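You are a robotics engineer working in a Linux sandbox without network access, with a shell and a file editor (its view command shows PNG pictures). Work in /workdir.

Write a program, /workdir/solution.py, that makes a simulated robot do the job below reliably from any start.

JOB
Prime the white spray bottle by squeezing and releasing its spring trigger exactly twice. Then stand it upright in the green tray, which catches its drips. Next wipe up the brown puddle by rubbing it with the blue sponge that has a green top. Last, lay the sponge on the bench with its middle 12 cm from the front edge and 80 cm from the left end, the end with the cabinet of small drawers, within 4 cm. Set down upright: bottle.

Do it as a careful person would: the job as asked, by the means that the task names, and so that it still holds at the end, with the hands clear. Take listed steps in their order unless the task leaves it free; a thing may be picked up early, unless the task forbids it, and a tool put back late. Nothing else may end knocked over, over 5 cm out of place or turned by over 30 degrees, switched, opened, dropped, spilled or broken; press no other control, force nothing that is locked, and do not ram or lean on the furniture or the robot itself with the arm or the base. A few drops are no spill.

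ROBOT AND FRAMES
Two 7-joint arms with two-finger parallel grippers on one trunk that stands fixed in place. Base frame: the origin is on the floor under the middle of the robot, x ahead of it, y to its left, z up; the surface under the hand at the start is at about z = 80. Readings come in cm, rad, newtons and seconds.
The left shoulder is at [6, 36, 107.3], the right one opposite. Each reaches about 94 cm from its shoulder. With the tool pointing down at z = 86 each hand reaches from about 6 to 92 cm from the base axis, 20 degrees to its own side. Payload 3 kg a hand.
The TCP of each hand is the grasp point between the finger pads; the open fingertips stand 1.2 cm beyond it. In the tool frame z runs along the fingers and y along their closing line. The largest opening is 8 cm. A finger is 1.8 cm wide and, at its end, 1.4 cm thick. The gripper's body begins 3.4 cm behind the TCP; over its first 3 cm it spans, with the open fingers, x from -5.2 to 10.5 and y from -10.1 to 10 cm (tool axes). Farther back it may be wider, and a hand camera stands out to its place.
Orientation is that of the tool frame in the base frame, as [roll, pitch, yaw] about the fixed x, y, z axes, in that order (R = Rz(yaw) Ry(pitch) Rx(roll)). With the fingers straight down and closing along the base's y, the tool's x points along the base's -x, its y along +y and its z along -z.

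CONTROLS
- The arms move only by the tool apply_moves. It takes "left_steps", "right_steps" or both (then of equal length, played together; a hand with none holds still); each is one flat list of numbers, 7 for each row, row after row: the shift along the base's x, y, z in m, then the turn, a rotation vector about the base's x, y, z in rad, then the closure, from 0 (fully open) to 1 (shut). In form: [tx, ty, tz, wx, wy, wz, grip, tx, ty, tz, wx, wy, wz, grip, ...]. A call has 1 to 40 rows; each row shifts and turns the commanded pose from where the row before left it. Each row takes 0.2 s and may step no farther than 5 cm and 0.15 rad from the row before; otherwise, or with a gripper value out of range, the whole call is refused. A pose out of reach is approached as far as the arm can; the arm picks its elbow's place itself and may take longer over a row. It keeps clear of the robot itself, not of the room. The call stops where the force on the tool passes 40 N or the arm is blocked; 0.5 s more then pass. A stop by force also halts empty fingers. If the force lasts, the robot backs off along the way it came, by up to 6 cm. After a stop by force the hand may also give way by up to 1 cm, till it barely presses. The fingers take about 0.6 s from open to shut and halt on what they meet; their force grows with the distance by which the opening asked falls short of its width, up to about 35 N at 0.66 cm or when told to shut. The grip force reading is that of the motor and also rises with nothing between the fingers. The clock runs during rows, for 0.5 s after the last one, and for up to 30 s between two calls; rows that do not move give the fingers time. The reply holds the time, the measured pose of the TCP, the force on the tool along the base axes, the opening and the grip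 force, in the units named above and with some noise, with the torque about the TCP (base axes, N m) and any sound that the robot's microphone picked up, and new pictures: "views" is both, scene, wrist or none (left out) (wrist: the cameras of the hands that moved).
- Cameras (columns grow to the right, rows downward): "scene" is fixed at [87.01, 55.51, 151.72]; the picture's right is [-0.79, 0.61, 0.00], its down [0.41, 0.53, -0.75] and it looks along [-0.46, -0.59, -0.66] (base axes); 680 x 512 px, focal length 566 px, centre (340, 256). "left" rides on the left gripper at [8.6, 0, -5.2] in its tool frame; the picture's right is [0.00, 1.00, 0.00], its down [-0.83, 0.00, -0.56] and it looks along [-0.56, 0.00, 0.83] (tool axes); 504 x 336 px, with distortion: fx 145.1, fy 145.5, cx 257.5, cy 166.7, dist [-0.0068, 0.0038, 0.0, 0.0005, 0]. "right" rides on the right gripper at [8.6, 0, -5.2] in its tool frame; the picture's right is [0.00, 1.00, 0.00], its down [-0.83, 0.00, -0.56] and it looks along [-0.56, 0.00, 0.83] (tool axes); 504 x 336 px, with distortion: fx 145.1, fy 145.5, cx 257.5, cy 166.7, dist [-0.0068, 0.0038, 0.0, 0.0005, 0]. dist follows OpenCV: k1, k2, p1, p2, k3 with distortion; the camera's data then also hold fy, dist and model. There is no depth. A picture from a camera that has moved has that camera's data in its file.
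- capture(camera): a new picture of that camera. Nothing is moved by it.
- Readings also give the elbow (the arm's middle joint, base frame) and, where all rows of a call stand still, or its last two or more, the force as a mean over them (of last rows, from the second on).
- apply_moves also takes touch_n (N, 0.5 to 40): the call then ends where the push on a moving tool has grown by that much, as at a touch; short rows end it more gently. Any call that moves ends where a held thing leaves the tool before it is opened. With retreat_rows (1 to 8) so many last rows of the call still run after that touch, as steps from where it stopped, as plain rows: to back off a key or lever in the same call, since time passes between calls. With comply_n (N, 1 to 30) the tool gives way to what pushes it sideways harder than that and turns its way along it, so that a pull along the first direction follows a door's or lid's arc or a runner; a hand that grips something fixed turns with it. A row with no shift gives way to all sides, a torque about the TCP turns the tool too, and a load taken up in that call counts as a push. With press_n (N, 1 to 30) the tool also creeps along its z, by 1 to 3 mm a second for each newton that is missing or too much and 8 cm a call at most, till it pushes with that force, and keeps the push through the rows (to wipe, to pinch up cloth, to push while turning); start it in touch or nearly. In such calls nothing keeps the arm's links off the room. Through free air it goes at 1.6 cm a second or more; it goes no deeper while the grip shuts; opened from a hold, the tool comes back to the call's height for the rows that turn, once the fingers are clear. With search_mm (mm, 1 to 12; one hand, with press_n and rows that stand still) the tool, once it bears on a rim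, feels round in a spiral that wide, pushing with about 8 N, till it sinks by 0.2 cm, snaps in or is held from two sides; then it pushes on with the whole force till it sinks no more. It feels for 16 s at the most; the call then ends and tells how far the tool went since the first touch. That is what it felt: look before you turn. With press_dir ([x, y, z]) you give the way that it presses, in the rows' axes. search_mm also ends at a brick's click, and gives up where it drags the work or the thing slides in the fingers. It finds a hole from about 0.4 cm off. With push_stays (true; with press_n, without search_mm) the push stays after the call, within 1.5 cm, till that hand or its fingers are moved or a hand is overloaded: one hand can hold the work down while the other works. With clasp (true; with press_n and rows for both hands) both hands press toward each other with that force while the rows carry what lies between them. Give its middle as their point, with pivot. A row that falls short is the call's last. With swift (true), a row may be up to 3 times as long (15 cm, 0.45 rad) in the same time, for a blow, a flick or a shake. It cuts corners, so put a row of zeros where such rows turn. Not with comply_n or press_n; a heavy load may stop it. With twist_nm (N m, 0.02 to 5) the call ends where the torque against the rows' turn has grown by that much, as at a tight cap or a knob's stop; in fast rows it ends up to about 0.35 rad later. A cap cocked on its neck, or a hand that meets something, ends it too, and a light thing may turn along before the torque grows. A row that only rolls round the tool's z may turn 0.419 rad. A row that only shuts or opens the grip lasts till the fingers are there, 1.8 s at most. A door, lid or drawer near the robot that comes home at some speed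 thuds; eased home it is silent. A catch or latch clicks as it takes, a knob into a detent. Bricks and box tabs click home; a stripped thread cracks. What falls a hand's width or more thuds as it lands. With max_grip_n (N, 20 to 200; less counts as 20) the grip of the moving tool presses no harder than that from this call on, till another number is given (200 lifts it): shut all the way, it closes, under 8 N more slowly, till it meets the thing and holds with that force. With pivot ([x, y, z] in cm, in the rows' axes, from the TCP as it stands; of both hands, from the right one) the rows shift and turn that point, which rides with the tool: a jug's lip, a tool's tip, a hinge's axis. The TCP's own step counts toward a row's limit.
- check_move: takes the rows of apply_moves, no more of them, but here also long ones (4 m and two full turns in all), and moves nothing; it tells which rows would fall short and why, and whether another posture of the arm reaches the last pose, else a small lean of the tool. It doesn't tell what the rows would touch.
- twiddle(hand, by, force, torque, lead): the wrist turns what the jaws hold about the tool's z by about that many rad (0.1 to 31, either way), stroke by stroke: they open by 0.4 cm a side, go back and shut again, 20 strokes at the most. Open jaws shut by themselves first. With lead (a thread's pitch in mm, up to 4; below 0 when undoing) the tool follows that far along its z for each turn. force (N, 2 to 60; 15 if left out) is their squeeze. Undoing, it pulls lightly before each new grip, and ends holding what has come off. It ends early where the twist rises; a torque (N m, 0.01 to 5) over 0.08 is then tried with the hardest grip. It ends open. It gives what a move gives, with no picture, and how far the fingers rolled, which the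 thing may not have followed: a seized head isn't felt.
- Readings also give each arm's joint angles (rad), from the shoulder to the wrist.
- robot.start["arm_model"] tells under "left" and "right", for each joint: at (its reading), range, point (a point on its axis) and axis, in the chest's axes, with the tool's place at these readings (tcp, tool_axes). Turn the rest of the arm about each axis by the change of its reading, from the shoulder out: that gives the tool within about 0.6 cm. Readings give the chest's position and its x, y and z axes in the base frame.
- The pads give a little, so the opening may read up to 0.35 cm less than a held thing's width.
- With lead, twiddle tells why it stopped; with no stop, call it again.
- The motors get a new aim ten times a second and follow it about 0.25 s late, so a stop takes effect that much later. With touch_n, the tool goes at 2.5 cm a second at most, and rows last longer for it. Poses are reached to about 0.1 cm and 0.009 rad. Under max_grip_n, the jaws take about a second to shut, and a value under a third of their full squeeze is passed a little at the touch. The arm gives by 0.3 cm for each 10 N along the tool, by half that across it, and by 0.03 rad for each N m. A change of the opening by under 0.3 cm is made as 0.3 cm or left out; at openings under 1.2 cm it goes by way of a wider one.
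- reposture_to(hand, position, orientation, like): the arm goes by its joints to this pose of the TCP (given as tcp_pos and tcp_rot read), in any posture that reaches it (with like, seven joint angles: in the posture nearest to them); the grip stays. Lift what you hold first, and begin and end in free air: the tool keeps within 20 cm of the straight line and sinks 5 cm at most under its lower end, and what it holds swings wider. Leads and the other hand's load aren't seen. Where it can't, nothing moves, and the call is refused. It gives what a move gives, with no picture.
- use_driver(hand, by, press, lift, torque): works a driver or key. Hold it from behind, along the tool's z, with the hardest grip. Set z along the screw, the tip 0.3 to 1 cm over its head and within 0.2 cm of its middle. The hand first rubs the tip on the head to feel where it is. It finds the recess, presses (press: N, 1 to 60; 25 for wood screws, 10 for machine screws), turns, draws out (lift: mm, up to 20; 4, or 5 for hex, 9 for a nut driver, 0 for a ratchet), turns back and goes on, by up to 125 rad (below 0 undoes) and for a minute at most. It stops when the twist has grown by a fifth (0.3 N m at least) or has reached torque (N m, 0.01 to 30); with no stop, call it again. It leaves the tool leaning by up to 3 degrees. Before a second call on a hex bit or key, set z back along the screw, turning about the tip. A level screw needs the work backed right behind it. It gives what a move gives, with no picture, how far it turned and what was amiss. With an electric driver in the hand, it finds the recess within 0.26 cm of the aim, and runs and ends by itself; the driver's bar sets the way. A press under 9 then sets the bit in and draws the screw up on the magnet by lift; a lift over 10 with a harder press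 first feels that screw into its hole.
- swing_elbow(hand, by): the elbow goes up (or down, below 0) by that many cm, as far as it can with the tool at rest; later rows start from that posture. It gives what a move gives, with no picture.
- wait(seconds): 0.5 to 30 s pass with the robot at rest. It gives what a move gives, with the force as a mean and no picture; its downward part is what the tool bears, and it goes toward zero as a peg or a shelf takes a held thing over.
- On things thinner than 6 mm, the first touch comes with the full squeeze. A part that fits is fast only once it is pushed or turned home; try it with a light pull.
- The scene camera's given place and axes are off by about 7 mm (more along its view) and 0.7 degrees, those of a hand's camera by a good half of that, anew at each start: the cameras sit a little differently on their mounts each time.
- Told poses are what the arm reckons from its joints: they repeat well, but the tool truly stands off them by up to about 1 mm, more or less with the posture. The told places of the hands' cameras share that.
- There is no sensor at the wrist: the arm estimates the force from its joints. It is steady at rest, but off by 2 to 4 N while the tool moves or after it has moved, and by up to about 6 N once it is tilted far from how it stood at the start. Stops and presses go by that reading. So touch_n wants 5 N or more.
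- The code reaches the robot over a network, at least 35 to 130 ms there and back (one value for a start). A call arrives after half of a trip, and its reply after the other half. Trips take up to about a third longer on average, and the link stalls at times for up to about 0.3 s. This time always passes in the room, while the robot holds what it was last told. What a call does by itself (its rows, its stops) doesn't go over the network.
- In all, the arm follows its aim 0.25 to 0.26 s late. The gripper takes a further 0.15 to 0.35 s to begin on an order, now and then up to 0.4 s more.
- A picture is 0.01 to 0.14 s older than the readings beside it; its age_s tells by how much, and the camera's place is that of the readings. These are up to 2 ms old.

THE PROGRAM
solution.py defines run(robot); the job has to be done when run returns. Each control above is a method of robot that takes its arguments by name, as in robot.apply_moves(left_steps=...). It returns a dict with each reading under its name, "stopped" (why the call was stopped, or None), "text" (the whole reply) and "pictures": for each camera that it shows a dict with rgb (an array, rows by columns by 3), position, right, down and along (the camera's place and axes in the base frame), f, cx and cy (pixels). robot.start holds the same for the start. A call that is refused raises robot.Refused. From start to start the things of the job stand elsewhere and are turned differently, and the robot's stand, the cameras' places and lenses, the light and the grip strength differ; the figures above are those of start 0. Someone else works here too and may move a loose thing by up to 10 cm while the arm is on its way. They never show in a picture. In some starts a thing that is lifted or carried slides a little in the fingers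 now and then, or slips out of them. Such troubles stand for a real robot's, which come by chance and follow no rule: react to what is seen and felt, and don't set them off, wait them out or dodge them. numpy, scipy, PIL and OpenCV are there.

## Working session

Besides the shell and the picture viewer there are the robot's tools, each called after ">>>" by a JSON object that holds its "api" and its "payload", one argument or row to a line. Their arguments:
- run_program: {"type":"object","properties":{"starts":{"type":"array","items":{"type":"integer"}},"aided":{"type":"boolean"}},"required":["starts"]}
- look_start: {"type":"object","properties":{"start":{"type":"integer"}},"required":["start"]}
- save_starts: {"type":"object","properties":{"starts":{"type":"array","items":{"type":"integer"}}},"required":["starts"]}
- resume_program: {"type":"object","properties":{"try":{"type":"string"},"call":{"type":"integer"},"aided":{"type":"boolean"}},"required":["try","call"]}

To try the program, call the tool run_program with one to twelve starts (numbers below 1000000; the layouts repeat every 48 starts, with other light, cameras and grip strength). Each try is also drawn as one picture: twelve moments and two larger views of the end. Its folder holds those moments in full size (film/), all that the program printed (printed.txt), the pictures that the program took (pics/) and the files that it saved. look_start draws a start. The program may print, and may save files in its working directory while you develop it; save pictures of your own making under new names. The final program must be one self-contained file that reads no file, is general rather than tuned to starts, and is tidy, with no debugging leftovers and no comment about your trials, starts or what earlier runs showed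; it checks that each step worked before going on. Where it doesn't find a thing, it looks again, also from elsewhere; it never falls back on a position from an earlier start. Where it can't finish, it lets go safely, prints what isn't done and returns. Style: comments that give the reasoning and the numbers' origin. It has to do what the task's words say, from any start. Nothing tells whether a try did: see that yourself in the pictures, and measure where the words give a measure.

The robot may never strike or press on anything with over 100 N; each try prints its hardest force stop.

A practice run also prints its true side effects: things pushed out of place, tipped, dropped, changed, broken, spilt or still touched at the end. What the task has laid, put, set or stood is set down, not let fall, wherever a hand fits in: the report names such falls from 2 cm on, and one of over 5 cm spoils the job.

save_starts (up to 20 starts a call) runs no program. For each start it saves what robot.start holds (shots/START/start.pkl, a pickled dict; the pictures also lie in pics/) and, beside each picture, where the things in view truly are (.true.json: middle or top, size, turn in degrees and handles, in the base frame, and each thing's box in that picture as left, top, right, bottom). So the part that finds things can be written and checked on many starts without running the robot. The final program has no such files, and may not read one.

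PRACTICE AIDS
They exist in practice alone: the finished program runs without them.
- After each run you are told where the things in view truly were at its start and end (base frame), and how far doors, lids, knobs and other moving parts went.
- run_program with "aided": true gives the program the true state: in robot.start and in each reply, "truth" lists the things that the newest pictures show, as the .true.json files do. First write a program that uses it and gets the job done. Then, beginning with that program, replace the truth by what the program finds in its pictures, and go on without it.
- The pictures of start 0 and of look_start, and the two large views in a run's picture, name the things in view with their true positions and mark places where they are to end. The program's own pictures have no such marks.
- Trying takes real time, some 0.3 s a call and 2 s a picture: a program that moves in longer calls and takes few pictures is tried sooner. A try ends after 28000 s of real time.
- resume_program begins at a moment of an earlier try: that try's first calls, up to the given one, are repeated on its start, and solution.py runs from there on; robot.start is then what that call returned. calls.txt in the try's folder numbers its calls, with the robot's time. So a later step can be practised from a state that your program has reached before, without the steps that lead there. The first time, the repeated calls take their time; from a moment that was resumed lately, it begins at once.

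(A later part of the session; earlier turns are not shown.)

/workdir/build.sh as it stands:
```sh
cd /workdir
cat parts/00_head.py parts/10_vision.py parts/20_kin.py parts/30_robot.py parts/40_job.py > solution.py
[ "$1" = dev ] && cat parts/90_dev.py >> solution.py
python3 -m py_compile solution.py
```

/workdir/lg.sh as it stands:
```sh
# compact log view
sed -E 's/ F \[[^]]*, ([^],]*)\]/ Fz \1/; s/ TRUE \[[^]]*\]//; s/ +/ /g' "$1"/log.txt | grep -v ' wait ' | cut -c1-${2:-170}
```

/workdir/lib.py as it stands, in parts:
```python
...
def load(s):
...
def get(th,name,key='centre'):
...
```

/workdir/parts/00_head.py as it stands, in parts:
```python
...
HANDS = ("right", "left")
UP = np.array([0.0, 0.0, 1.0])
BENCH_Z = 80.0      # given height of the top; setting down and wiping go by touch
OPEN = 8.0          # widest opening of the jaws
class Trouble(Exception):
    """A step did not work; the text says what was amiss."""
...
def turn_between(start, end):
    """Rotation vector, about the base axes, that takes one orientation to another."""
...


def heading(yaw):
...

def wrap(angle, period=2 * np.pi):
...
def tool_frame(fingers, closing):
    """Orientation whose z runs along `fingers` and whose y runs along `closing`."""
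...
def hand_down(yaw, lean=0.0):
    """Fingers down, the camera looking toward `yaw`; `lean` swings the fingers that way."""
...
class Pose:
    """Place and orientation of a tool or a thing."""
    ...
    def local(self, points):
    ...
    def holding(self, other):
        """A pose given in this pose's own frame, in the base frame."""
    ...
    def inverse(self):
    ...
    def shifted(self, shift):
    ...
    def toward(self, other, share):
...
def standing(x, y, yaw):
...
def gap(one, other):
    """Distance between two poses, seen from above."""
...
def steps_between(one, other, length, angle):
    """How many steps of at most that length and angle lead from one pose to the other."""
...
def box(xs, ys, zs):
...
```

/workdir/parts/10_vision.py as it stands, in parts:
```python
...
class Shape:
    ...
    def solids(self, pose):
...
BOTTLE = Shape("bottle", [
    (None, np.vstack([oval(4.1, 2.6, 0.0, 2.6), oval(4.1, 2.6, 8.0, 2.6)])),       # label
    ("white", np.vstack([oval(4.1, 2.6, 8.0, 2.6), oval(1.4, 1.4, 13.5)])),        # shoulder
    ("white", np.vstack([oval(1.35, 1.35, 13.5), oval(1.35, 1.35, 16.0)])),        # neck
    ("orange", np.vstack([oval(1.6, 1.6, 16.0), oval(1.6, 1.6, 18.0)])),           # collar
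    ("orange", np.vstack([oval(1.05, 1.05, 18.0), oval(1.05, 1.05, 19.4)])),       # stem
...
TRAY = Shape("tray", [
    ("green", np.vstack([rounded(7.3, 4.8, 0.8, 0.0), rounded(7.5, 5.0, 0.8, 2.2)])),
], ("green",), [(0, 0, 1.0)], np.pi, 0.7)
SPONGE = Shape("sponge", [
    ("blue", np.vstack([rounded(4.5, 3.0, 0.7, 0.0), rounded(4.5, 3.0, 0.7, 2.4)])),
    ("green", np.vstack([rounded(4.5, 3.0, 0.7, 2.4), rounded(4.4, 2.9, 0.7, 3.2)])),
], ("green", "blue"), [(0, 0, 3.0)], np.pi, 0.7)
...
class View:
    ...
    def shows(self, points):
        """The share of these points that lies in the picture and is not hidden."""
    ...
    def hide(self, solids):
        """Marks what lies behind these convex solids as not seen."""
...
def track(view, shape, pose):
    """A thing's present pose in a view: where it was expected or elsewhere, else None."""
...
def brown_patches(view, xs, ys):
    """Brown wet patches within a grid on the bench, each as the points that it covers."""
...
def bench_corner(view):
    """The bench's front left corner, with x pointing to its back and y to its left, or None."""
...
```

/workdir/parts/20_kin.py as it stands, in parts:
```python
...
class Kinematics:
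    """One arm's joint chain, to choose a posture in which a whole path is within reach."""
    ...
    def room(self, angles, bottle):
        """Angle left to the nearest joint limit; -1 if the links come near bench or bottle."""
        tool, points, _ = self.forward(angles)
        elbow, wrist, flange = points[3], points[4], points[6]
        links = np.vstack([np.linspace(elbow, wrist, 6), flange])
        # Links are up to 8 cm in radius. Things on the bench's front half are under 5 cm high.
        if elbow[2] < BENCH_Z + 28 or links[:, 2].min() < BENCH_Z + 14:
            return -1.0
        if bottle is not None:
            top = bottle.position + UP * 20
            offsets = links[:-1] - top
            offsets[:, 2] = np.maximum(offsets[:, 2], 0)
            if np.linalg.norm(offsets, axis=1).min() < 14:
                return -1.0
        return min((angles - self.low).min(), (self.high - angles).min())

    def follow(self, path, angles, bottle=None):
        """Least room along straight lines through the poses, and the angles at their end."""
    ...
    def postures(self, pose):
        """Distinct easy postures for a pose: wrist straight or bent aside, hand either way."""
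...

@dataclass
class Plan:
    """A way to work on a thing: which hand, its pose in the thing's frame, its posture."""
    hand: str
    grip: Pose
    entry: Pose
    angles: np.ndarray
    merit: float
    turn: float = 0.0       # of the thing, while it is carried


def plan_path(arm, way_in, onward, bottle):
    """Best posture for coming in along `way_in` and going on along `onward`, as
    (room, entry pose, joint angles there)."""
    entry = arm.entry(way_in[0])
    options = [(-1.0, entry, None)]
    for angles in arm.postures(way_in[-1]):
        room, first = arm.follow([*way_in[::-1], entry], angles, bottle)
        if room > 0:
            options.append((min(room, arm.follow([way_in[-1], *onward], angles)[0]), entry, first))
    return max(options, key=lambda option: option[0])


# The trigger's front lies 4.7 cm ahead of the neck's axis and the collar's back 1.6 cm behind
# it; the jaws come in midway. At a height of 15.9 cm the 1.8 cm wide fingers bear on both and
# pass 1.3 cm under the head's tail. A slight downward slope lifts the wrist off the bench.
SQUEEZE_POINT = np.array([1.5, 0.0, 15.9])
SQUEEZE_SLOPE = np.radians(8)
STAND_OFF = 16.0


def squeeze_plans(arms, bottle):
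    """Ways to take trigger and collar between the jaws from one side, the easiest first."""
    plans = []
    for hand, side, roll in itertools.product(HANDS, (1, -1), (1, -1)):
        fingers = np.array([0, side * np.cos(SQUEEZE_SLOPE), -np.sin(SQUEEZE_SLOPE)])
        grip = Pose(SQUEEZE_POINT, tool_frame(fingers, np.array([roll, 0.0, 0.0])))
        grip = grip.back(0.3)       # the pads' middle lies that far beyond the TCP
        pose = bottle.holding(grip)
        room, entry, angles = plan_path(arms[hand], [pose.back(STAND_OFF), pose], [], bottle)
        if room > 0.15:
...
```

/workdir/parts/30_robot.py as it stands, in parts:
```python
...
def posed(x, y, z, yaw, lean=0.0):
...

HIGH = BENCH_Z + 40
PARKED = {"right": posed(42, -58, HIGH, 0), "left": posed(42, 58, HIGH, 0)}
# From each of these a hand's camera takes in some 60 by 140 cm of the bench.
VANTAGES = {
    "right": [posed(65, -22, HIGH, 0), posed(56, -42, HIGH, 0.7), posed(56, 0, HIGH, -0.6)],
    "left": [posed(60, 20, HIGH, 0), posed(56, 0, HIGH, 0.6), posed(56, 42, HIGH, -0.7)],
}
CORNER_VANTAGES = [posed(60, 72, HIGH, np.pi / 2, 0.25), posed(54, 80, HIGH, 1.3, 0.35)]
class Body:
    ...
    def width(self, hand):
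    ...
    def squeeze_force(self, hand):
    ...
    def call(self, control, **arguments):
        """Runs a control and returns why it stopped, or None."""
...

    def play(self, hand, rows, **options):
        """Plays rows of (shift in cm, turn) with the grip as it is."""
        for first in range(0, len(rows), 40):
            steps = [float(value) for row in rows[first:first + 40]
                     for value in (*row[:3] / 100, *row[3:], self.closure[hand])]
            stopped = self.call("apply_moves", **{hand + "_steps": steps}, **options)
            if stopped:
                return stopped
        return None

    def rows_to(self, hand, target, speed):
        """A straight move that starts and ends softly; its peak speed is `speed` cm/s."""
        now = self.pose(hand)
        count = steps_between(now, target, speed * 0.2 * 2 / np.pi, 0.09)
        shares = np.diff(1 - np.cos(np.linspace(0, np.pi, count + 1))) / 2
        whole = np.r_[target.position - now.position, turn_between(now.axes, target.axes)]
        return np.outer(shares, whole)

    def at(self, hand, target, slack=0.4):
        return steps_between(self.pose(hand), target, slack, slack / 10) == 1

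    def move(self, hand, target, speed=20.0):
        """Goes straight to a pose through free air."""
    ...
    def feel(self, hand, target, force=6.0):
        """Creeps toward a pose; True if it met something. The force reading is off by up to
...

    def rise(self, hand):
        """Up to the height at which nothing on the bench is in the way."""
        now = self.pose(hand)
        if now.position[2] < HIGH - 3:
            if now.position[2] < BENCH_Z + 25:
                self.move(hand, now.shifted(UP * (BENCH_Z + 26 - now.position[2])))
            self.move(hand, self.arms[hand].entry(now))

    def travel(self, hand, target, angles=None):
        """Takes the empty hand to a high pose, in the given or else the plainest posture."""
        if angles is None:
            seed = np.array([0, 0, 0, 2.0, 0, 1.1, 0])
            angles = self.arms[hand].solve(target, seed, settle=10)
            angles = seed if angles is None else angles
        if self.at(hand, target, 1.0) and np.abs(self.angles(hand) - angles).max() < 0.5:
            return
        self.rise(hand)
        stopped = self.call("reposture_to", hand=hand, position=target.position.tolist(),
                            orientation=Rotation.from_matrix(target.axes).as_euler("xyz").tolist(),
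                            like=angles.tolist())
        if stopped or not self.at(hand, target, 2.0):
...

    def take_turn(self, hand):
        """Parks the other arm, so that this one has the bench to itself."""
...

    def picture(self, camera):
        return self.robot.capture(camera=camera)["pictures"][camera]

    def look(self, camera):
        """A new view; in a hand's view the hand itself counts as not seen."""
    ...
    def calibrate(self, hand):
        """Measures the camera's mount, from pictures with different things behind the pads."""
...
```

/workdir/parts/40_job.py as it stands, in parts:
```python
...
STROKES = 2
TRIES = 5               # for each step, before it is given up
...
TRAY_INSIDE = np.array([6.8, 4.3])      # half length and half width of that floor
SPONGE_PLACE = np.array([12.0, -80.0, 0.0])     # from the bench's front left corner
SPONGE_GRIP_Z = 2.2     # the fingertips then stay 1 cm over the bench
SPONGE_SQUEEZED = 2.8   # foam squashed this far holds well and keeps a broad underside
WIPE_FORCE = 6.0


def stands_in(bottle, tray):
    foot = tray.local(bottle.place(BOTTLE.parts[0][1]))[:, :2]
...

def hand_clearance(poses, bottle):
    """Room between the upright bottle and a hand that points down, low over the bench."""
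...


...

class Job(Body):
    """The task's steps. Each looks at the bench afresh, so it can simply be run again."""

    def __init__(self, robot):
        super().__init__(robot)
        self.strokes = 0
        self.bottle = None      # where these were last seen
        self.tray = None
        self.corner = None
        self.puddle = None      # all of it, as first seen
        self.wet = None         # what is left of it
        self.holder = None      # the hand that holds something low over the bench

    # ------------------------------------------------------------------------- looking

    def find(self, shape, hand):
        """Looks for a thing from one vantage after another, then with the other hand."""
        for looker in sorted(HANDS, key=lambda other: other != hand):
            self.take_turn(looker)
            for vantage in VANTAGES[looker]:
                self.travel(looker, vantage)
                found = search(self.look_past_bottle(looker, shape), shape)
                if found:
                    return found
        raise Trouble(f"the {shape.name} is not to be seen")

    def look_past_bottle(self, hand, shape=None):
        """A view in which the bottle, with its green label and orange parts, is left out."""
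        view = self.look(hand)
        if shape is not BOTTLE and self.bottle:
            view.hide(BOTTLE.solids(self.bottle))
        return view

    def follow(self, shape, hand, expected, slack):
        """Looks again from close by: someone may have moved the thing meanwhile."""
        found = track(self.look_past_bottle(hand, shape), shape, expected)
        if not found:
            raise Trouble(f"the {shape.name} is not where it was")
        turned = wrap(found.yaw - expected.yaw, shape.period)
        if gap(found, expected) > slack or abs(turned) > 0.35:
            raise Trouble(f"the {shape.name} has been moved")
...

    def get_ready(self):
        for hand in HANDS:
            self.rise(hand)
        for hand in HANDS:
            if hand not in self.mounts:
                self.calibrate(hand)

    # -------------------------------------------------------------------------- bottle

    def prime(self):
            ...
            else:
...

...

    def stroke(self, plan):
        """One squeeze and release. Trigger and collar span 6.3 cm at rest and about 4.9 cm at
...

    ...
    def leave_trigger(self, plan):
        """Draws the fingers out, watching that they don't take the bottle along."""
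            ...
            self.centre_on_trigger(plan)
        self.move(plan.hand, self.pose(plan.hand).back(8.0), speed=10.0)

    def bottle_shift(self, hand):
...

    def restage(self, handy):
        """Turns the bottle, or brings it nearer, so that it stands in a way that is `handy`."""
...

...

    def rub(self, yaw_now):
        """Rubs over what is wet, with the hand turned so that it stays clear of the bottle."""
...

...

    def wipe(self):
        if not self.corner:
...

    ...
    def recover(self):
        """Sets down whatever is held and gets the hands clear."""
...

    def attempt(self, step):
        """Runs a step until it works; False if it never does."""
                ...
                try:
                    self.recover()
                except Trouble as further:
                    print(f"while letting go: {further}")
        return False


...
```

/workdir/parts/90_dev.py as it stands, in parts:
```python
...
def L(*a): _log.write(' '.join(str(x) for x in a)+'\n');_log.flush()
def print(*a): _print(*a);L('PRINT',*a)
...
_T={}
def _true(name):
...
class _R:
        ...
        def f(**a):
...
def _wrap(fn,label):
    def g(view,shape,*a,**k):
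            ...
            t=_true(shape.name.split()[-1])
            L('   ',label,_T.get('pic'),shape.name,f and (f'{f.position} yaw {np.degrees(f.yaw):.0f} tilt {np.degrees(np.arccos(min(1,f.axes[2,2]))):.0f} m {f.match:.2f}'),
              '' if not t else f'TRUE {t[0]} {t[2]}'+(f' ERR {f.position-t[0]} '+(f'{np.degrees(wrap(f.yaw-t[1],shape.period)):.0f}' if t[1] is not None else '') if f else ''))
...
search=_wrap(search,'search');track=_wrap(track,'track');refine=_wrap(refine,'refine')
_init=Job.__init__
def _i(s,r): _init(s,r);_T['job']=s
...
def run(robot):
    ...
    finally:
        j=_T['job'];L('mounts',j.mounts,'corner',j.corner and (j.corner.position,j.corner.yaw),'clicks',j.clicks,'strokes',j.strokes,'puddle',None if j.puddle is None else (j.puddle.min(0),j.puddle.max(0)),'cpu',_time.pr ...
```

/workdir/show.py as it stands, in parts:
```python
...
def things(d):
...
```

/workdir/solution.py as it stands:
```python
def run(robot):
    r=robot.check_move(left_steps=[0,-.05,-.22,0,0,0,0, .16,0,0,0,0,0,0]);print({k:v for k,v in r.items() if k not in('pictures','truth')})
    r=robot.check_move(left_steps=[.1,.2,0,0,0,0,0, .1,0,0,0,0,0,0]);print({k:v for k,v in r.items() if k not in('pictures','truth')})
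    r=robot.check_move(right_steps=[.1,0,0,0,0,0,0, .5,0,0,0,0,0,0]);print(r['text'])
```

```bash
cd /workdir && python3 - <<'E'
p='parts/20_kin.py';s=open(p).read()
s=s.replace('''        if bottle is not None:
            top = bottle.position + UP * 20
''','''        # The other arm's column stands where this one's would in a mirror.
        if np.linalg.norm((links - self.shoulder * [1, -1, 1])[:, :2], axis=1).min() < 32:
            return -1.0
        if bottle is not None:
            top = bottle.position + UP * 20
''')
s=s[:s.index("@dataclass\nclass Plan:")]+'''@dataclass
class Plan:
    """A way to work on the bottle: which hand, its pose in the bottle's frame, the poses that
    it has to pass from its entry on, its posture there, and how easy it all is."""
    hand: str
    grip: Pose
    path: list
    angles: np.ndarray
    merit: float
    turn: float = 0.0       # of the bottle, while it is carried


def hand_passes(one, other, bottle):
    """Whether the hand keeps 3 cm off the bottle on a straight move between two poses."""
    hull = box((-5.2, 0, 5, 10.5), (-10, -5, 0, 5, 10), (-3.4, -9.0))
    hull = np.vstack([hull, box((0,), (-5, 5), (1.2,))])
    points = bottle.local([one.toward(other, n / 8).place(hull) for n in range(9)])
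    return not ((np.linalg.norm(points[..., :2], axis=-1) < 8) & (points[..., 2] < 25.5)).any()


def plan_path(arm, hand, grip, way_in, onward, bottle):
    """The plan in the posture that leaves the joints most room (its merit), or None."""
    entry = arm.entry(way_in[0])
    if not hand_passes(entry, way_in[0], bottle):
        return None
    plans = []
    for angles in arm.postures(way_in[-1]):
        room, first = arm.follow([*way_in[::-1], entry], angles, bottle)
        if room > 0.15:
            room = min(room, arm.follow([way_in[-1], *onward], angles)[0])
            plans.append(Plan(hand, grip, [entry, *way_in, *onward], first, room))
    return max((plan for plan in plans if plan.merit > 0.15), key=lambda p: p.merit, default=None)


# The trigger's front lies 4.7 cm ahead of the neck's axis and the collar's back 1.6 cm behind
# it; the jaws come in midway. At a height of 15.9 cm the 1.8 cm wide fingers bear on both and
# pass 1.3 cm under the head's tail. A slight downward slope lifts the wrist off the bench.
SQUEEZE_POINT = np.array([1.5, 0.0, 15.9])
SQUEEZE_SLOPE = np.radians(8)
STAND_OFF = 16.0        # out of the bottle's way even if it is moved by 10 cm


def squeeze_plans(arms, bottle, least_merit):
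    """Ways to take trigger and collar between the jaws from one side, the easiest first."""
    plans = []
    for hand, side, roll in itertools.product(HANDS, (1, -1), (1, -1)):
        fingers = np.array([0, side * np.cos(SQUEEZE_SLOPE), -np.sin(SQUEEZE_SLOPE)])
        grip = Pose(SQUEEZE_POINT, tool_frame(fingers, np.array([roll, 0.0, 0.0])))
        grip = grip.back(0.3)       # the pads' middle lies that far beyond the TCP
        pose = bottle.holding(grip)
        plan = plan_path(arms[hand], hand, grip, [pose.back(STAND_OFF), pose], [], bottle)
        if plan:
            # The back of the bench has tall things and a shelf, so the wrist had better stay
            # in front. A camera on top of the hand sees the bottle's lit side.
            depth = max(0.0, pose.back(STAND_OFF + 21).position[0] - 80)
            plan.merit = min(plan.merit, 0.7) - 0.02 * depth + 0.1 * (grip.axes[2, 0] > 0)
            plans.append(plan)
    return sorted((plan for plan in plans if plan.merit > least_merit), key=lambda p: -p.merit)


def head_grip(facing, lean):
    """The jaws across the head's flat sides, over the neck so that the bottle hangs plumb.

    With facing = pi the camera is on the nozzle's side and sees the orange parts. A leaning
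    hand is drawn back until the head stays 3 cm short of the palm (which begins at 3.4 cm).
    """
    grip = Pose(np.array([0.0, 0.0, 20.5]), hand_down(facing, lean))
    head = np.vstack([points for _, points in BOTTLE.parts[-3:]])
    return grip.back(max(0.0, -grip.local(head)[:, 2].min() - 3.0))


def way_to_head(arm, grasp):
    """Two poses aside of the head, from which collar and trigger show under it; then one
    with the fingertips 2 cm over the head; then the grasp."""
    inward = np.sign(grasp.local(arm.shoulder)[1]) * grasp.axes[:, 1]
    return [grasp.shifted(UP * up + inward * aside) for up, aside in ((10, 11), (5, 8), (5, 0), (0, 0))]


def turns_onto(start, end):
    """Turns that line a thing's long side up with that of the goal, the smallest first."""
    least = wrap(end.yaw - start.yaw, np.pi)
    return [least, least - np.copysign(np.pi, least)]


def carry_plans(arms, bottle, goal, turns):
    """Ways to take the bottle by its head and stand it at the goal, the easiest first. The
    hand leans only where it could not reach that far otherwise."""
    for leans in ([0.0], [0.35, -0.35], [0.7, -0.7]):
        plans = []
        for hand, facing, lean, turn in itertools.product(HANDS, (np.pi, 0.0), leans, turns):
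            grip = head_grip(facing, lean)
            stops = [bottle.position + share * (goal.position - bottle.position) for share in (0, 0.5, 1)]
            onward = [standing(*stop[:2], bottle.yaw + turn * n / 2).holding(grip).shifted(UP * 5)
                      for n, stop in enumerate(stops)]
            way_in = way_to_head(arms[hand], bottle.holding(grip))
            plan = plan_path(arms[hand], hand, grip, way_in, [*onward, onward[-1].shifted(-UP * 5)], bottle)
            if plan:
                plan.merit = min(plan.merit, 0.4) + 0.1 * facing - 0.03 * abs(turn)
                plan.turn = turn
                plans.append(plan)
        yield from sorted(plans, key=lambda plan: -plan.merit)


'''
open(p,'w').write(s)

p='parts/30_robot.py';s=open(p).read()
s=s.replace('''        now = self.pose(hand)
        count = steps_between(now, target, speed * 0.2 * 2 / np.pi, 0.09)
        shares = np.diff(1 - np.cos(np.linspace(0, np.pi, count + 1))) / 2
        whole = np.r_[target.position - now.position, turn_between(now.axes, target.axes)]
        return np.outer(shares, whole)
''','''        now = self.pose(hand)
        count = steps_between(now, target, speed * 0.2 * 2 / np.pi, 0.09)
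        shares = np.diff(1 - np.cos(np.linspace(0, np.pi, count + 1))) / 2
        return np.outer(shares, row_between(now, target))

    def in_reach(self, hand, path):
        """The robot's own check of a path, which also knows of the other arm."""
        rows = [row_between(*pair) for pair in itertools.pairwise([self.pose(hand), *path])]
        return "fall short" not in self.robot.check_move(**self.steps(hand, rows))["text"]
''')
s=s.replace('''    def play(self, hand, rows, **options):
        """Plays rows of (shift in cm, turn) with the grip as it is."""
        for first in range(0, len(rows), 40):
            steps = [float(value) for row in rows[first:first + 40]
                     for value in (*row[:3] / 100, *row[3:], self.closure[hand])]
            stopped = self.call("apply_moves", **{hand + "_steps": steps}, **options)
''','''    def steps(self, hand, rows):
        """Rows of (shift in cm, turn) as the robot takes them, with the grip as it is."""
        return {hand + "_steps": [float(value) for row in rows
                                  for value in (*row[:3] / 100, *row[3:], self.closure[hand])]}

    def play(self, hand, rows, **options):
        for first in range(0, len(rows), 40):
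            stopped = self.call("apply_moves", **self.steps(hand, rows[first:first + 40]), **options)
''')
s=s.replace('''HIGH = BENCH_Z + 40
''','''def row_between(one, other):
    return np.r_[other.position - one.position, turn_between(one.axes, other.axes)]


HIGH = BENCH_Z + 40
''')
old=s[s.index("    def rise(self, hand):"):s.index("    def travel(self")]
new='''    def rise(self, hand):
        """Up to the height at which nothing on the bench is in the way: first straight up, as
        far as the arm goes, until the lowest part of the hand is over the bottle's top."""
        now = self.pose(hand)
        if now.position[2] < HIGH - 3:
            missing = BENCH_Z + 25 - now.place(HAND_HULL)[:, 2].min()
            if missing > 1:
                self.play(hand, self.rows_to(hand, now.shifted(UP * missing), 20.0))
            self.move(hand, self.arms[hand].entry(now))

'''
s=s.replace(old,new)
s=s.replace('''    def picture(self, camera):''','''    def enter(self, plans):
        """Goes to the entry of the first plan that proves to be in reach; None if none does."""
        for plan in itertools.islice(plans, 4):
            self.take_turn(plan.hand)
            try:
                self.travel(plan.hand, plan.path[0], plan.angles)
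            except Trouble as trouble:
                print(trouble)
                continue
            if self.in_reach(plan.hand, plan.path[1:]):
                return plan
        return None

    def picture(self, camera):''')
open(p,'w').write(s)
p='parts/20_kin.py';s=open(p).read()
s=s.replace('''    hull = box((-5.2, 0, 5, 10.5), (-10, -5, 0, 5, 10), (-3.4, -9.0))
    hull = np.vstack([hull, box((0,), (-5, 5), (1.2,))])
    points = bottle.local([one.toward(other, n / 8).place(hull) for n in range(9)])
''','''    points = bottle.local([one.toward(other, n / 8).place(HAND_HULL) for n in range(9)])
''')
s=s.replace('''def hand_passes(''','''# Points all over the hand's given outline, and its open fingertips.
HAND_HULL = np.vstack([box((-5.2, 0, 5, 10.5), (-10, -5, 0, 5, 10), (-3.4, -9.0)),
                       box((0,), (-5, 5), (1.2,))])


def hand_passes(''')
open(p,'w').write(s)

p='parts/40_job.py';s=open(p).read()
head=s[:s.index("class Job(Body):")]
head=head.replace('''SPONGE_PLACE =''','''NEAR_TRAY = 14.0        # half diagonals of tray (9) and bottle (4.5), and a little
OVER_BENCH = 1.2        # the bottle is carried so low that it stays standing if it slips out
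OVER_RIM = 3.6          # the rim is 2.2 cm high
SPONGE_PLACE =''')
tail=s[s.index("    def attempt(self, step):"):]
body='''class Job(Body):
    """The task's steps. Each starts from what is known and seen, so it can be run again."""

    def __init__(self, robot):
        super().__init__(robot)
        self.strokes = 0
        self.bottle = None      # where these were last seen
        self.tray = None
        self.corner = None
        self.puddle = None      # all of it, as first seen
        self.wet = None         # what is left of it
        self.scene_first = True

    # ------------------------------------------------------------------------- looking

    def look_for(self, shape, camera):
        """A view in which, unless it is sought, the bottle with its colours is left out."""
        view = self.look(camera)
        if shape is not BOTTLE and self.bottle:
            view.hide(BOTTLE.solids(self.bottle))
        return view

    def find(self, shape, hand):
        """Looks for a thing from one vantage after another, then with the other hand."""
        for looker in sorted(HANDS, key=lambda other: other != hand):
            self.take_turn(looker)
            for vantage in VANTAGES[looker]:
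                self.travel(looker, vantage)
                found = search(self.look_for(shape, looker), shape)
                if found:
                    return found
        raise Trouble(f"the {shape.name} is not to be seen")

    def find_bottle(self):
        """The scene camera may be off by 4 cm, but it sees the bottle from the side, where
        the orange shows. It takes turns with the hands, in case one of them is misled."""
        if not self.bottle and self.scene_first:
            for hand in HANDS:
                self.travel(hand, PARKED[hand])
            self.bottle, self.scene_first = search(self.look("scene"), BOTTLE), False
        if not self.bottle:
            self.scene_first = True
            self.bottle = self.find(BOTTLE, "right")

    def follow_bottle(self, hand, slack):
        """Looks again from close by: someone may have moved the bottle meanwhile."""
        expected, self.bottle = self.bottle, track(self.look(hand), BOTTLE, self.bottle)
        check_unmoved(BOTTLE, self.bottle, expected, slack)

    def get_ready(self):
        for hand in HANDS:
            self.rise(hand)
        for hand in HANDS:
            if hand not in self.mounts:
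                self.calibrate(hand)

    # ------------------------------------------------------------------------- priming

    def prime(self):
        while self.strokes < STROKES:
            self.find_bottle()
            plan = self.enter(squeeze_plans(self.arms, self.bottle, 0.3))
            if plan:
                self.pump(plan)
            else:
                self.restage(lambda pose: squeeze_plans(self.arms, pose, 0.6))

    def pump(self, plan):
        """Works the trigger of the standing bottle by shutting the jaws on trigger and collar."""
        hand = plan.hand
        for distance, slack in ((STAND_OFF, 5.0), (8.0, 1.5), (4.0, 1.0)):
            self.move(hand, self.bottle.holding(plan.grip).back(distance))
            self.follow_bottle(hand, slack)
        self.move(hand, self.bottle.holding(plan.grip).back(4.0))
        try:
            if self.feel(hand, self.bottle.holding(plan.grip), 5.0):
                raise Trouble("the fingers met something beside the trigger")
            while self.strokes < STROKES:
                self.stroke(plan)
        finally:
            self.leave_trigger(plan)

'''+s[s.index("    def stroke(self, plan):"):s.index("    def restage(")]+'''    # ---------------------------------------------------------------- moving the bottle

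    def restage(self, handy):
        """Turns or shifts the bottle as little as will make it `handy` for the arms."""
        self.restagings += 1
        if self.restagings > TRIES:
            raise Trouble("the bottle can't be stood within reach")
        self.survey()
        self.tray, sponge = self.find(TRAY, "right"), self.find(SPONGE, "left")
        changes = itertools.product((0, -5, 5, -10, -15), (0, -6, 6), (0, 0.6, -0.6, 1.2, -1.2))
        for dx, dy, turn in sorted(changes, key=lambda c: np.hypot(*c[:2]) / 10 + abs(c[2]))[1:]:
            goal = standing(*self.bottle.position[:2] + [dx, dy], self.bottle.yaw + turn)
            # Clear of the edge, of the clutter that begins 28 cm behind it, and of the things.
            free = (6 < self.corner.local(goal.position)[0] < 24
                    and gap(goal, self.tray) > NEAR_TRAY and gap(goal, sponge) > 11
                    and np.linalg.norm(self.puddle - goal.position[:2], axis=1).min() > 6)
            plan = free and handy(goal) and self.enter(carry_plans(self.arms, self.bottle, goal, [turn]))
            if plan:
                self.approach_bottle(plan)
                self.move_bottle(plan, goal)
                return
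        raise Trouble("the bottle stands out of reach")

    def stand_in_tray(self):
        def plans_from(pose):
            return carry_plans(self.arms, pose, self.tray, turns_onto(pose, self.tray))

        for _ in range(TRIES):
            self.find_bottle()
            self.tray = self.find(TRAY, "right")
            plan = self.enter(plans_from(self.bottle))
            if not plan:
                self.restage(lambda pose: any(plans_from(pose)))
                continue
            self.approach_bottle(plan)
            if stands_in(self.bottle, self.tray):
                self.rise(plan.hand)
                return
            self.move_bottle(plan)
        raise Trouble("the bottle does not stand in the tray")

    def way_to_head(self, plan):
        return way_to_head(self.arms[plan.hand], self.bottle.holding(plan.grip))

    def approach_bottle(self, plan):
        for n, slack in enumerate((5.0, 1.5)):
            self.move(plan.hand, self.way_to_head(plan)[n])
            self.follow_bottle(plan.hand, slack)

    def move_bottle(self, plan, goal=None):
        """Takes the bottle by its head and stands it at the goal, or else in the tray."""
        hand, origin = plan.hand, self.bottle
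        over, grasp = self.way_to_head(plan)[2:]
        self.move(hand, over)
        if self.feel(hand, grasp):
            raise Trouble("the fingers met something over the bottle")
        try:
            self.grip(hand, 0.0)
            self.carry_bottle(plan, goal, plan.turn)
            self.lower_bottle(plan)
        except Trouble:
            if self.holds_bottle(hand):
                self.take_back(plan, origin)
            else:
                self.bottle = None
            raise
        finally:
            self.let_go(hand)

    def holds_bottle(self, hand):
        return 1.9 < self.width(hand) < 2.9 and self.squeeze_force(hand) > 10     # 2.4 cm head

    def see_held_bottle(self, plan):
        """Notes where the bottle hangs, after any slide, and where the tray is if it shows."""
        if not self.holds_bottle(plan.hand):
            raise Trouble("the bottle is not in the fingers")
        view, tool = self.look(plan.hand), self.pose(plan.hand)
        plan.grip = plan.grip.shifted(UP * slide(view, tool.holding(plan.grip.inverse())))
        self.bottle = tool.holding(plan.grip.inverse())
        view.hide(BOTTLE.solids(self.bottle))
        if view.shows(self.tray.place(TRAY_POINTS)) > 0.45:
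            seen = track(view, TRAY, self.tray)
            if not seen:
                raise Trouble("the tray is not where it was")
            self.tray = aligned(seen, self.tray, TRAY)

    def carry_bottle(self, plan, goal, turn):
        """Takes the held bottle over the goal in short stages, with a look after each."""
        last_yaw = self.bottle.yaw + turn
        for _ in range(15):
            self.see_held_bottle(plan)
            target = goal or place_in(self.tray, last_yaw)
            turn += wrap(target.yaw - self.bottle.yaw - turn)
            way = gap(self.bottle, target)
            if way < 0.5 and abs(turn) < 0.1:
                return
            # A stage ends where the tray comes near, so that the high part stays short.
            room = gap(self.bottle, self.tray) - NEAR_TRAY
            share = min(1.0, (min(12.0, room) if room > 2 else 16.0) / max(way, 0.1), 2.0 / max(abs(turn), 0.1))
            here = standing(*self.bottle.position[:2], self.bottle.yaw)
            there = standing(*(here.position + share * (target.position - here.position))[:2], here.yaw + share * turn)
            height = OVER_BENCH if min(gap(here, self.tray), gap(there, self.tray)) > NEAR_TRAY - 0.5 else OVER_RIM
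            if self.bottle.position[2] < BENCH_Z + height - 0.5:
                self.move(plan.hand, here.shifted(UP * height).holding(plan.grip), speed=8.0)
            self.move(plan.hand, there.shifted(UP * height).holding(plan.grip), speed=10.0)
            turn -= share * turn
        raise Trouble("the bottle could not be brought over its place")

    def lower_bottle(self, plan):
        """Lowers the bottle till it stands. The tray's floor is 0.3 cm high, its rim 2.2 cm."""
        hand = plan.hand
        touched = self.feel(hand, self.pose(hand).shifted(UP * (BENCH_Z - 1.5 - self.bottle.position[2])))
        if not touched or not self.holds_bottle(hand):
            raise Trouble("the bottle found nothing to stand on")
        self.bottle = self.pose(hand).holding(plan.grip.inverse())
        if self.bottle.position[2] > BENCH_Z + 1.5:
            raise Trouble("the bottle came down on something")
        self.bottle = standing(*self.bottle.position[:2], self.bottle.yaw)

    def take_back(self, plan, origin):
        """Puts the bottle where it was taken from, or failing that sets it down on the spot."""
        hand = plan.hand
        try:
            now = self.pose(hand).holding(plan.grip.inverse())
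            high = standing(*now.position[:2], now.yaw).shifted(UP * (OVER_RIM + 0.8))
            back = -plan.turn + wrap(origin.yaw - now.yaw + plan.turn) if abs(plan.turn) > 2 else wrap(origin.yaw - now.yaw)
            for share in (0.0, 0.5, 1.0):
                place = now.position + share * (origin.position - now.position)
                high = standing(*place[:2], now.yaw + share * back).shifted(UP * (OVER_RIM + 0.8))
                self.move(hand, high.holding(plan.grip), speed=10.0)
        except Trouble as trouble:
            print(trouble)
        self.bottle = self.pose(hand).holding(plan.grip.inverse())
        self.feel(hand, self.pose(hand).shifted(UP * (BENCH_Z - 1.5 - self.bottle.position[2])))
        self.bottle = None

    def let_go(self, hand):
        self.grip(hand, OPEN)
        self.move(hand, self.pose(hand).shifted(UP * 5.0), speed=10.0)

    # -------------------------------------------------------------------------- sponge

    def survey(self):
        """Finds what does not move: the bench's corner and the puddle."""
        self.take_turn("left")
        for vantage in CORNER_VANTAGES:
            if not self.corner:
                self.travel("left", vantage)
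                self.corner = bench_corner(self.look("left"))
        if not self.corner:
            raise Trouble("the bench's corner is not to be seen")
        # The puddle is the largest brown patch on the bare front 28 cm of the bench.
        xs, ys = self.corner.position[0] + np.arange(0, 28, 0.25), np.arange(-45, 70, 0.25)
        for vantage in VANTAGES["left"]:
            if self.puddle is None:
                self.travel("left", vantage)
                largest = max(brown_patches(self.look_for(None, "left"), xs, ys), key=len, default=[])
                if len(largest) * 0.25 ** 2 > 8:        # cm2; leads and stains are smaller
                    self.puddle = largest
        if self.puddle is None:
            raise Trouble("the puddle is not to be seen")

    def wet_spots(self):
        """What is wet in and round the puddle's place, from two sides because of glare."""
        middle = self.puddle.mean(0)
        xs, ys = (np.arange(value - 9, value + 9, CELL) for value in middle)
        spots = [np.empty((0, 2))]
        for aside in (-4, 8):
            # With the TCP 25 cm up, the hand clears the bottle and the camera is 30 cm off.
            over = posed(middle[0] + 3, middle[1] + aside, BENCH_Z + 27, 0.0)
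            if len(spots) == 1:
                self.travel("left", self.arms["left"].entry(over))
            self.move("left", over)
            spots += [p for p in brown_patches(self.look_for(None, "left"), xs, ys) if len(p) >= 4]
        return np.unique(np.vstack(spots), axis=0)

    def handy_yaws(self, place, yaws):
        """Those headings of the left hand, pointing down at a place, that its wrist allows."""
        arm = self.arms["left"]
        outward = np.arctan2(*(place - arm.shoulder)[1::-1])
        # The last joint reads about the hand's heading less that of the arm.
        yaws = [outward + wrap(yaw - outward + 0.8) - 0.8 for yaw in yaws]
        return [yaw for yaw in yaws if arm.low[6] + 0.4 < yaw - outward < arm.high[6] - 0.4]

    def pick_sponge(self):
        """Takes the sponge across its width; returns the hand's heading."""
        hand = "left"
        sponge = self.find(SPONGE, hand)
        self.take_turn(hand)
        grasps = {yaw: Pose(sponge.position + UP * SPONGE_GRIP_Z, hand_down(yaw))
                  for yaw in self.handy_yaws(sponge.position, [sponge.yaw, sponge.yaw + np.pi])}
        yaw = max(grasps, key=lambda y: min(hand_clearance([grasps[y]], self.bottle), 3) - abs(y + 0.4))
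        grip = sponge.inverse().holding(grasps[yaw])
        self.travel(hand, self.arms[hand].entry(grasps[yaw]))
        for distance, slack in ((14.0, 3.0), (4.5, 1.5)):
            self.move(hand, sponge.holding(grip).back(distance))
            seen = track(self.look_for(SPONGE, hand), SPONGE, sponge)
            check_unmoved(SPONGE, seen, sponge, slack)
            sponge = aligned(seen, sponge, SPONGE)
        self.move(hand, sponge.holding(grip).back(4.5))
        if self.feel(hand, sponge.holding(grip)):
            raise Trouble("the fingers met something over the sponge")
        self.grip(hand, SPONGE_SQUEEZED)
        return yaw

    def holds_sponge(self):
        return self.squeeze_force("left") > 3.0        # empty jaws at this opening read about 0

    def check_sponge_held(self):
        if not self.holds_sponge():
            raise Trouble("the sponge is not in the fingers")

    def carry_sponge(self, place, yaw_now, yaw):
        """Lifts the sponge 2 cm, enough for the flat things about, and takes it over a place."""
        start = self.pose("left").position
        for share in (0.0, 0.5, 1.0):
            self.check_sponge_held()
            x, y = (start + share * (place - start))[:2]
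            height = BENCH_Z + SPONGE_GRIP_Z + 2.0
            self.move("left", posed(x, y, height, yaw_now + share * (yaw - yaw_now)), speed=12.0)
        self.check_sponge_held()

    def lower_sponge(self):
        now = self.pose("left")
        self.feel("left", now.shifted(UP * (BENCH_Z + SPONGE_GRIP_Z - 0.4 - now.position[2])), 5.0)

'''+s[s.index("    def rub(self, yaw_now):"):s.index("    def wipe(self):")]+'''    def use_sponge(self, rubbing):
        """Takes the sponge, rubs with it if asked to, and lays it in its place."""
        yaw = self.pick_sponge()
        try:
            if rubbing:
                yaw = self.rub(yaw)
            self.carry_sponge(self.corner.place(SPONGE_PLACE), yaw, np.clip(yaw, -2.5, 1.0))
        finally:
            if self.holds_sponge():
                self.lower_sponge()
            self.let_go("left")

    def wipe(self):
        """Rubs until the place is dry. The sponge is laid aside for each check, since in the
        hand it would hide the place from the camera."""
        self.survey()
        if self.wet is None:
            self.wet = np.vstack([self.puddle, self.wet_spots()])
        for _ in range(3):
            self.use_sponge(rubbing=True)
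            self.wet = self.wet_spots()
            if not len(self.wet):
                return
        # Specks under 1 cm2 in all that three rubbings leave are marks in the wood.
        if len(self.wet) * CELL ** 2 > 1.0:
            raise Trouble("some of the puddle is left")

    def lay_sponge(self):
        goal = Pose(self.corner.place(SPONGE_PLACE), np.eye(3))
        for _ in range(TRIES):
            # Half of the allowed 4 cm is left for the error of seeing.
            if gap(self.find(SPONGE, "left"), goal) < 2.0:
                return
            self.use_sponge(rubbing=False)
        raise Trouble("the sponge does not lie in its place")

    # ------------------------------------------------------------------------ the whole

'''
tail=tail.replace('''                try:
                    self.recover()
                except Trouble as further:
                    print(f"while letting go: {further}")
''','''                try:
                    for hand in HANDS:
                        self.rise(hand)
                except Trouble as further:
                    print(f"while clearing the hands: {further}")
''')
body=body.replace("        self.scene_first = True\n\n    # ---","        self.scene_first = True\n        self.restagings = 0\n\n    # ---")
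body=body.replace("        self.move(plan.hand, self.pose(plan.hand).back(8.0), speed=10.0)\n","        self.move(plan.hand, self.pose(plan.hand).back(STAND_OFF - 3.0))\n")
head=head.replace('''def hand_clearance(''','''def place_in(tray, yaw):
    """Where the bottle is to stand, heading about that way: along the tray and a little back,
    so that the nozzle, which drips, is well over the tray too."""
    yaw += wrap(tray.yaw - yaw, np.pi)
    return standing(*(tray.position - 0.7 * heading(yaw))[:2], yaw)


def aligned(seen, expected, shape):
    """Of the poses in which a thing looks the same, the one turned least from the expected."""
    return standing(*seen.position[:2], expected.yaw + wrap(seen.yaw - expected.yaw, shape.period))


def check_unmoved(shape, seen, expected, slack):
    if not seen:
        raise Trouble(f"the {shape.name} is not where it was")
    if gap(seen, expected) > slack or abs(wrap(seen.yaw - expected.yaw, shape.period)) > 0.35:
        raise Trouble(f"the {shape.name} has been moved")


def hand_clearance(''').replace("WIPE_FORCE = 6.0\n","WIPE_FORCE = 6.0\nCELL = 0.15             # of the grid on which wet spots are noted; about a pixel\nTRAY_POINTS = box(np.linspace(-7, 7, 8), np.linspace(-4.5, 4.5, 6), (1.5,))\n")
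open(p,'w').write(head+body+tail)

p='parts/90_dev.py';s=open(p).read()
s=s.replace("            else:\n                h=a.get","            elif k=='check_move': L(s.n,'check',r['text'][:140])\n            else:\n                h=a.get")
s=s.replace("_init=Job.__init__",'''_sl=slide
def slide(view,pose):
    r=_sl(view,pose);t=_true('bottle');L('    slide',_T.get('pic'),r,'' if not t else f'true off {t[0]-pose.position} tilt {t[2]} yaw {np.degrees(wrap(t[1]-pose.yaw)):.0f}');return r
_init=Job.__init__''').replace(" m {f.match:.2f}"," m {f.match:.2f}")
open(p,'w').write(s)
E
sh build.sh dev; cat > tplan.py <<'E'
from lib import *
import sys,time
exec(''.join(open(f'/workdir/parts/{n}.py').read() for n in('00_head','10_vision','20_kin')))
for s in range(int(sys.argv[1]),int(sys.argv[2])):
    st,th=load(s);chest=Pose(np.array(st["chest position"]),np.array(st["chest axes"]).T)
    arms={h:Kinematics(st['arm_model'][h],chest) for h in HANDS}
    b=get(th,'bench cleaner bottle');a=np.radians(b['yaw']+180);B=standing(*(np.array(b['centre'])-.85*heading(a))[:2],a)
    t=get(th,'passed parts tray','top');T=standing(*t['top'][:2],np.radians(t['yaw'])) if t else standing(65,-55,0)
    t0=time.time();sq=squeeze_plans(arms,B,0.3);c=next(carry_plans(arms,B,T,turns_onto(B,T)),None)
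    print(s,B.position[:2].round(),round(np.degrees(B.yaw)),[(p.hand[0],'up' if p.grip.axes[2,0]>0 else 'dn',round(float(p.merit),2)) for p in sq[:2]],c and (c.hand[0],round(float(c.merit),2),round(float(c.turn),1),'lean',round(float(c.grip.axes[0,2]),1)),round(time.time()-t0),flush=True)
E
python3 tplan.py 0 24 > v/o1 & python3 tplan.py 24 48 > v/o2; wait; cat v/o1 v/o2 | tr -d "'"
```

```text
0 [ 54. -16.] 9 [(r, up, 0.8), (r, up, 0.8)] (r, 0.7, -0.6, lean, -0.0) 1
1 [ 65. -13.] 117 [] (r, 0.71, -0.2, lean, -0.0) 1
2 [72.  2.] -28 [(r, up, 0.8), (r, dn, 0.69)] (r, 0.71, 0.2, lean, -0.0) 1
3 [ 68. -11.] -144 [(r, up, 0.8), (l, up, 0.33)] (r, 0.7, -0.6, lean, -0.0) 1
4 [ 59. -12.] -37 [(l, up, 0.37), (r, up, 0.35)] (r, 0.7, -0.3, lean, -0.0) 1
5 [ 68. -30.] -172 [(r, up, 0.8), (r, up, 0.8)] (r, 0.67, 1.5, lean, -0.0) 2
6 [55. -9.] 146 [(l, up, 0.8), (l, dn, 0.7)] (r, 0.69, 0.8, lean, -0.0) 1
7 [ 53. -30.] 94 [] (r, 0.63, 2.9, lean, -0.0) 1
8 [60. -6.] -176 [(r, up, 0.8), (l, up, 0.8)] (r, 0.67, 1.3, lean, -0.0) 1
9 [ 70. -15.] 61 [(r, up, 0.8)] (r, 0.39, -0.3, lean, 0.0) 1
10 [71.  2.] -107 [(r, up, 0.8)] (r, 0.69, -0.9, lean, -0.0) 1
11 [ 58. -26.] -101 [] (r, 0.7, 0.5, lean, -0.0) 1
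12 [74. -6.] 46 [(r, up, 0.8)] (r, 0.58, -1.3, lean, -0.0) 1
13 [79.  5.] 76 [(r, up, 0.8)] (r, 0.17, -0.8, lean, 0.3) 3
14 [71. 10.] 91 [(r, up, 0.8), (l, up, 0.46)] (r, 0.39, 0.3, lean, 0.3) 2
15 [ 65. -25.] -40 [(r, up, 0.59), (r, dn, 0.49)] (r, 0.68, -1.3, lean, -0.0) 1
16 [79. -6.] 3 [(r, up, 0.66), (l, up, 0.65)] (r, 0.69, -0.9, lean, 0.3) 3
17 [78. -1.] 149 [(r, up, 0.8), (r, dn, 0.7)] (r, 0.66, 1.7, lean, -0.3) 3
18 [69. -3.] 156 [(r, up, 0.78), (r, dn, 0.68)] (r, 0.69, 0.7, lean, -0.0) 1
19 [ 63. -17.] 171 [(r, up, 0.8), (l, up, 0.8)] (r, 0.68, -1.1, lean, -0.0) 1
20 [ 76. -18.] -90 [(l, up, 0.67)] (r, 0.71, 0.3, lean, -0.0) 1
21 [ 80. -20.] 107 [] (r, 0.65, -0.4, lean, -0.0) 1
22 [ 77. -21.] -35 [(r, up, 0.8), (r, dn, 0.7)] (r, 0.71, -0.1, lean, -0.0) 1
23 [ 69. -15.] -49 [(r, up, 0.52), (r, dn, 0.4)] (r, 0.65, -2.1, lean, -0.0) 1
24 [69. -5.] 167 [(r, up, 0.8), (l, up, 0.8)] (r, 0.66, 1.6, lean, -0.0) 2
25 [69. -9.] 13 [(r, up, 0.8), (l, up, 0.8)] (r, 0.69, -0.9, lean, -0.0) 1
26 [ 54. -21.] 82 [] (r, 0.38, 0.5, lean, 0.0) 1
27 [69. -7.] -123 [(r, up, 0.8)] (r, 0.7, 0.6, lean, -0.0) 1
28 [ 84. -28.] 69 [(r, up, 0.72)] (r, 0.44, 2.2, lean, 0.3) 3
29 [66. -7.] -127 [(r, up, 0.8)] (r, 0.68, 1.2, lean, -0.0) 1
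30 [69.  6.] 8 [(r, up, 0.8), (l, up, 0.8)] (r, 0.7, -0.5, lean, -0.0) 1
31 [ 62. -28.] 63 [(l, up, 0.56), (r, up, 0.41)] (r, 0.36, -1.2, lean, 0.0) 1
32 [83.  1.] 16 [(l, up, 0.78), (l, dn, 0.68)] (r, 0.44, -2.2, lean, 0.3) 3
33 [57. -1.] 153 [(l, up, 0.8), (l, dn, 0.7)] (r, 0.7, 0.6, lean, -0.0) 1
34 [59.  1.] 116 [(l, up, 0.8)] (r, 0.55, -0.6, lean, -0.0) 1
35 [59. -7.] -13 [(l, up, 0.8), (r, up, 0.76)] (r, 0.66, 0.3, lean, -0.0) 1
36 [74. -7.] 48 [(r, up, 0.8)] (r, 0.5, -3.1, lean, -0.0) 1
37 [77.  1.] -22 [(r, up, 0.8), (r, dn, 0.7)] (r, 0.66, -1.9, lean, 0.3) 2
38 [ 74. -25.] 154 [(r, up, 0.8), (r, dn, 0.7)] (r, 0.67, 1.3, lean, -0.0) 1
39 [61. -6.] 126 [] (r, 0.7, -0.4, lean, -0.0) 2
40 [ 54. -10.] -72 [] (r, 0.69, -0.9, lean, -0.0) 1
41 [74. -1.] 29 [(l, up, 0.8), (l, dn, 0.7)] (r, 0.66, -1.7, lean, 0.3) 3
42 [ 59. -11.] 175 [(r, up, 0.8), (l, up, 0.8)] (r, 0.71, -0.3, lean, -0.0) 1
43 [68. -9.] -165 [(r, up, 0.8), (l, up, 0.8)] (r, 0.69, -0.7, lean, -0.0) 1
44 [84. -6.] 77 [(r, up, 0.8), (l, up, 0.37)] (r, 0.55, -0.7, lean, 0.6) 4
45 [67. -4.] -135 [(r, up, 0.8)] (r, 0.67, 1.4, lean, -0.0) 1
46 [61. -5.] -105 [(r, up, 0.66), (l, up, 0.48)] (r, 0.68, -1.1, lean, -0.0) 1
47 [73. -7.] -9 [(r, up, 0.8), (l, up, 0.76)] (r, 0.71, 0.1, lean, -0.0) 1
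```

```bash
cd /workdir && sed -i 's/axis=1).min() < 32:/axis=1).min() < 27:/' parts/20_kin.py && sh build.sh dev && cat > sm.sh <<'E'
# short summary of runs: prints, stops, slides, misses, last line
for d in "$@"; do echo "== $d"; sh lg.sh $d 190 | grep -E 'PRINT|thud|left the tool|passed its|fall short|None( |$)|slide [0-9]+ [^0]|slide [0-9]+ 0\.[57]|wet|mounts' | grep -vE 'None ERR|PRINT Done' | sed -E 's/mounts \{.*\} corner/corner/; s/np.float64//g; s/array//g' | head -${N:-14}; done
E
sed -i "s/L('mounts',j.mounts,'corner'/L('mounts {} corner'/" parts/90_dev.py; sh build.sh dev
```

```text
(no output)
```

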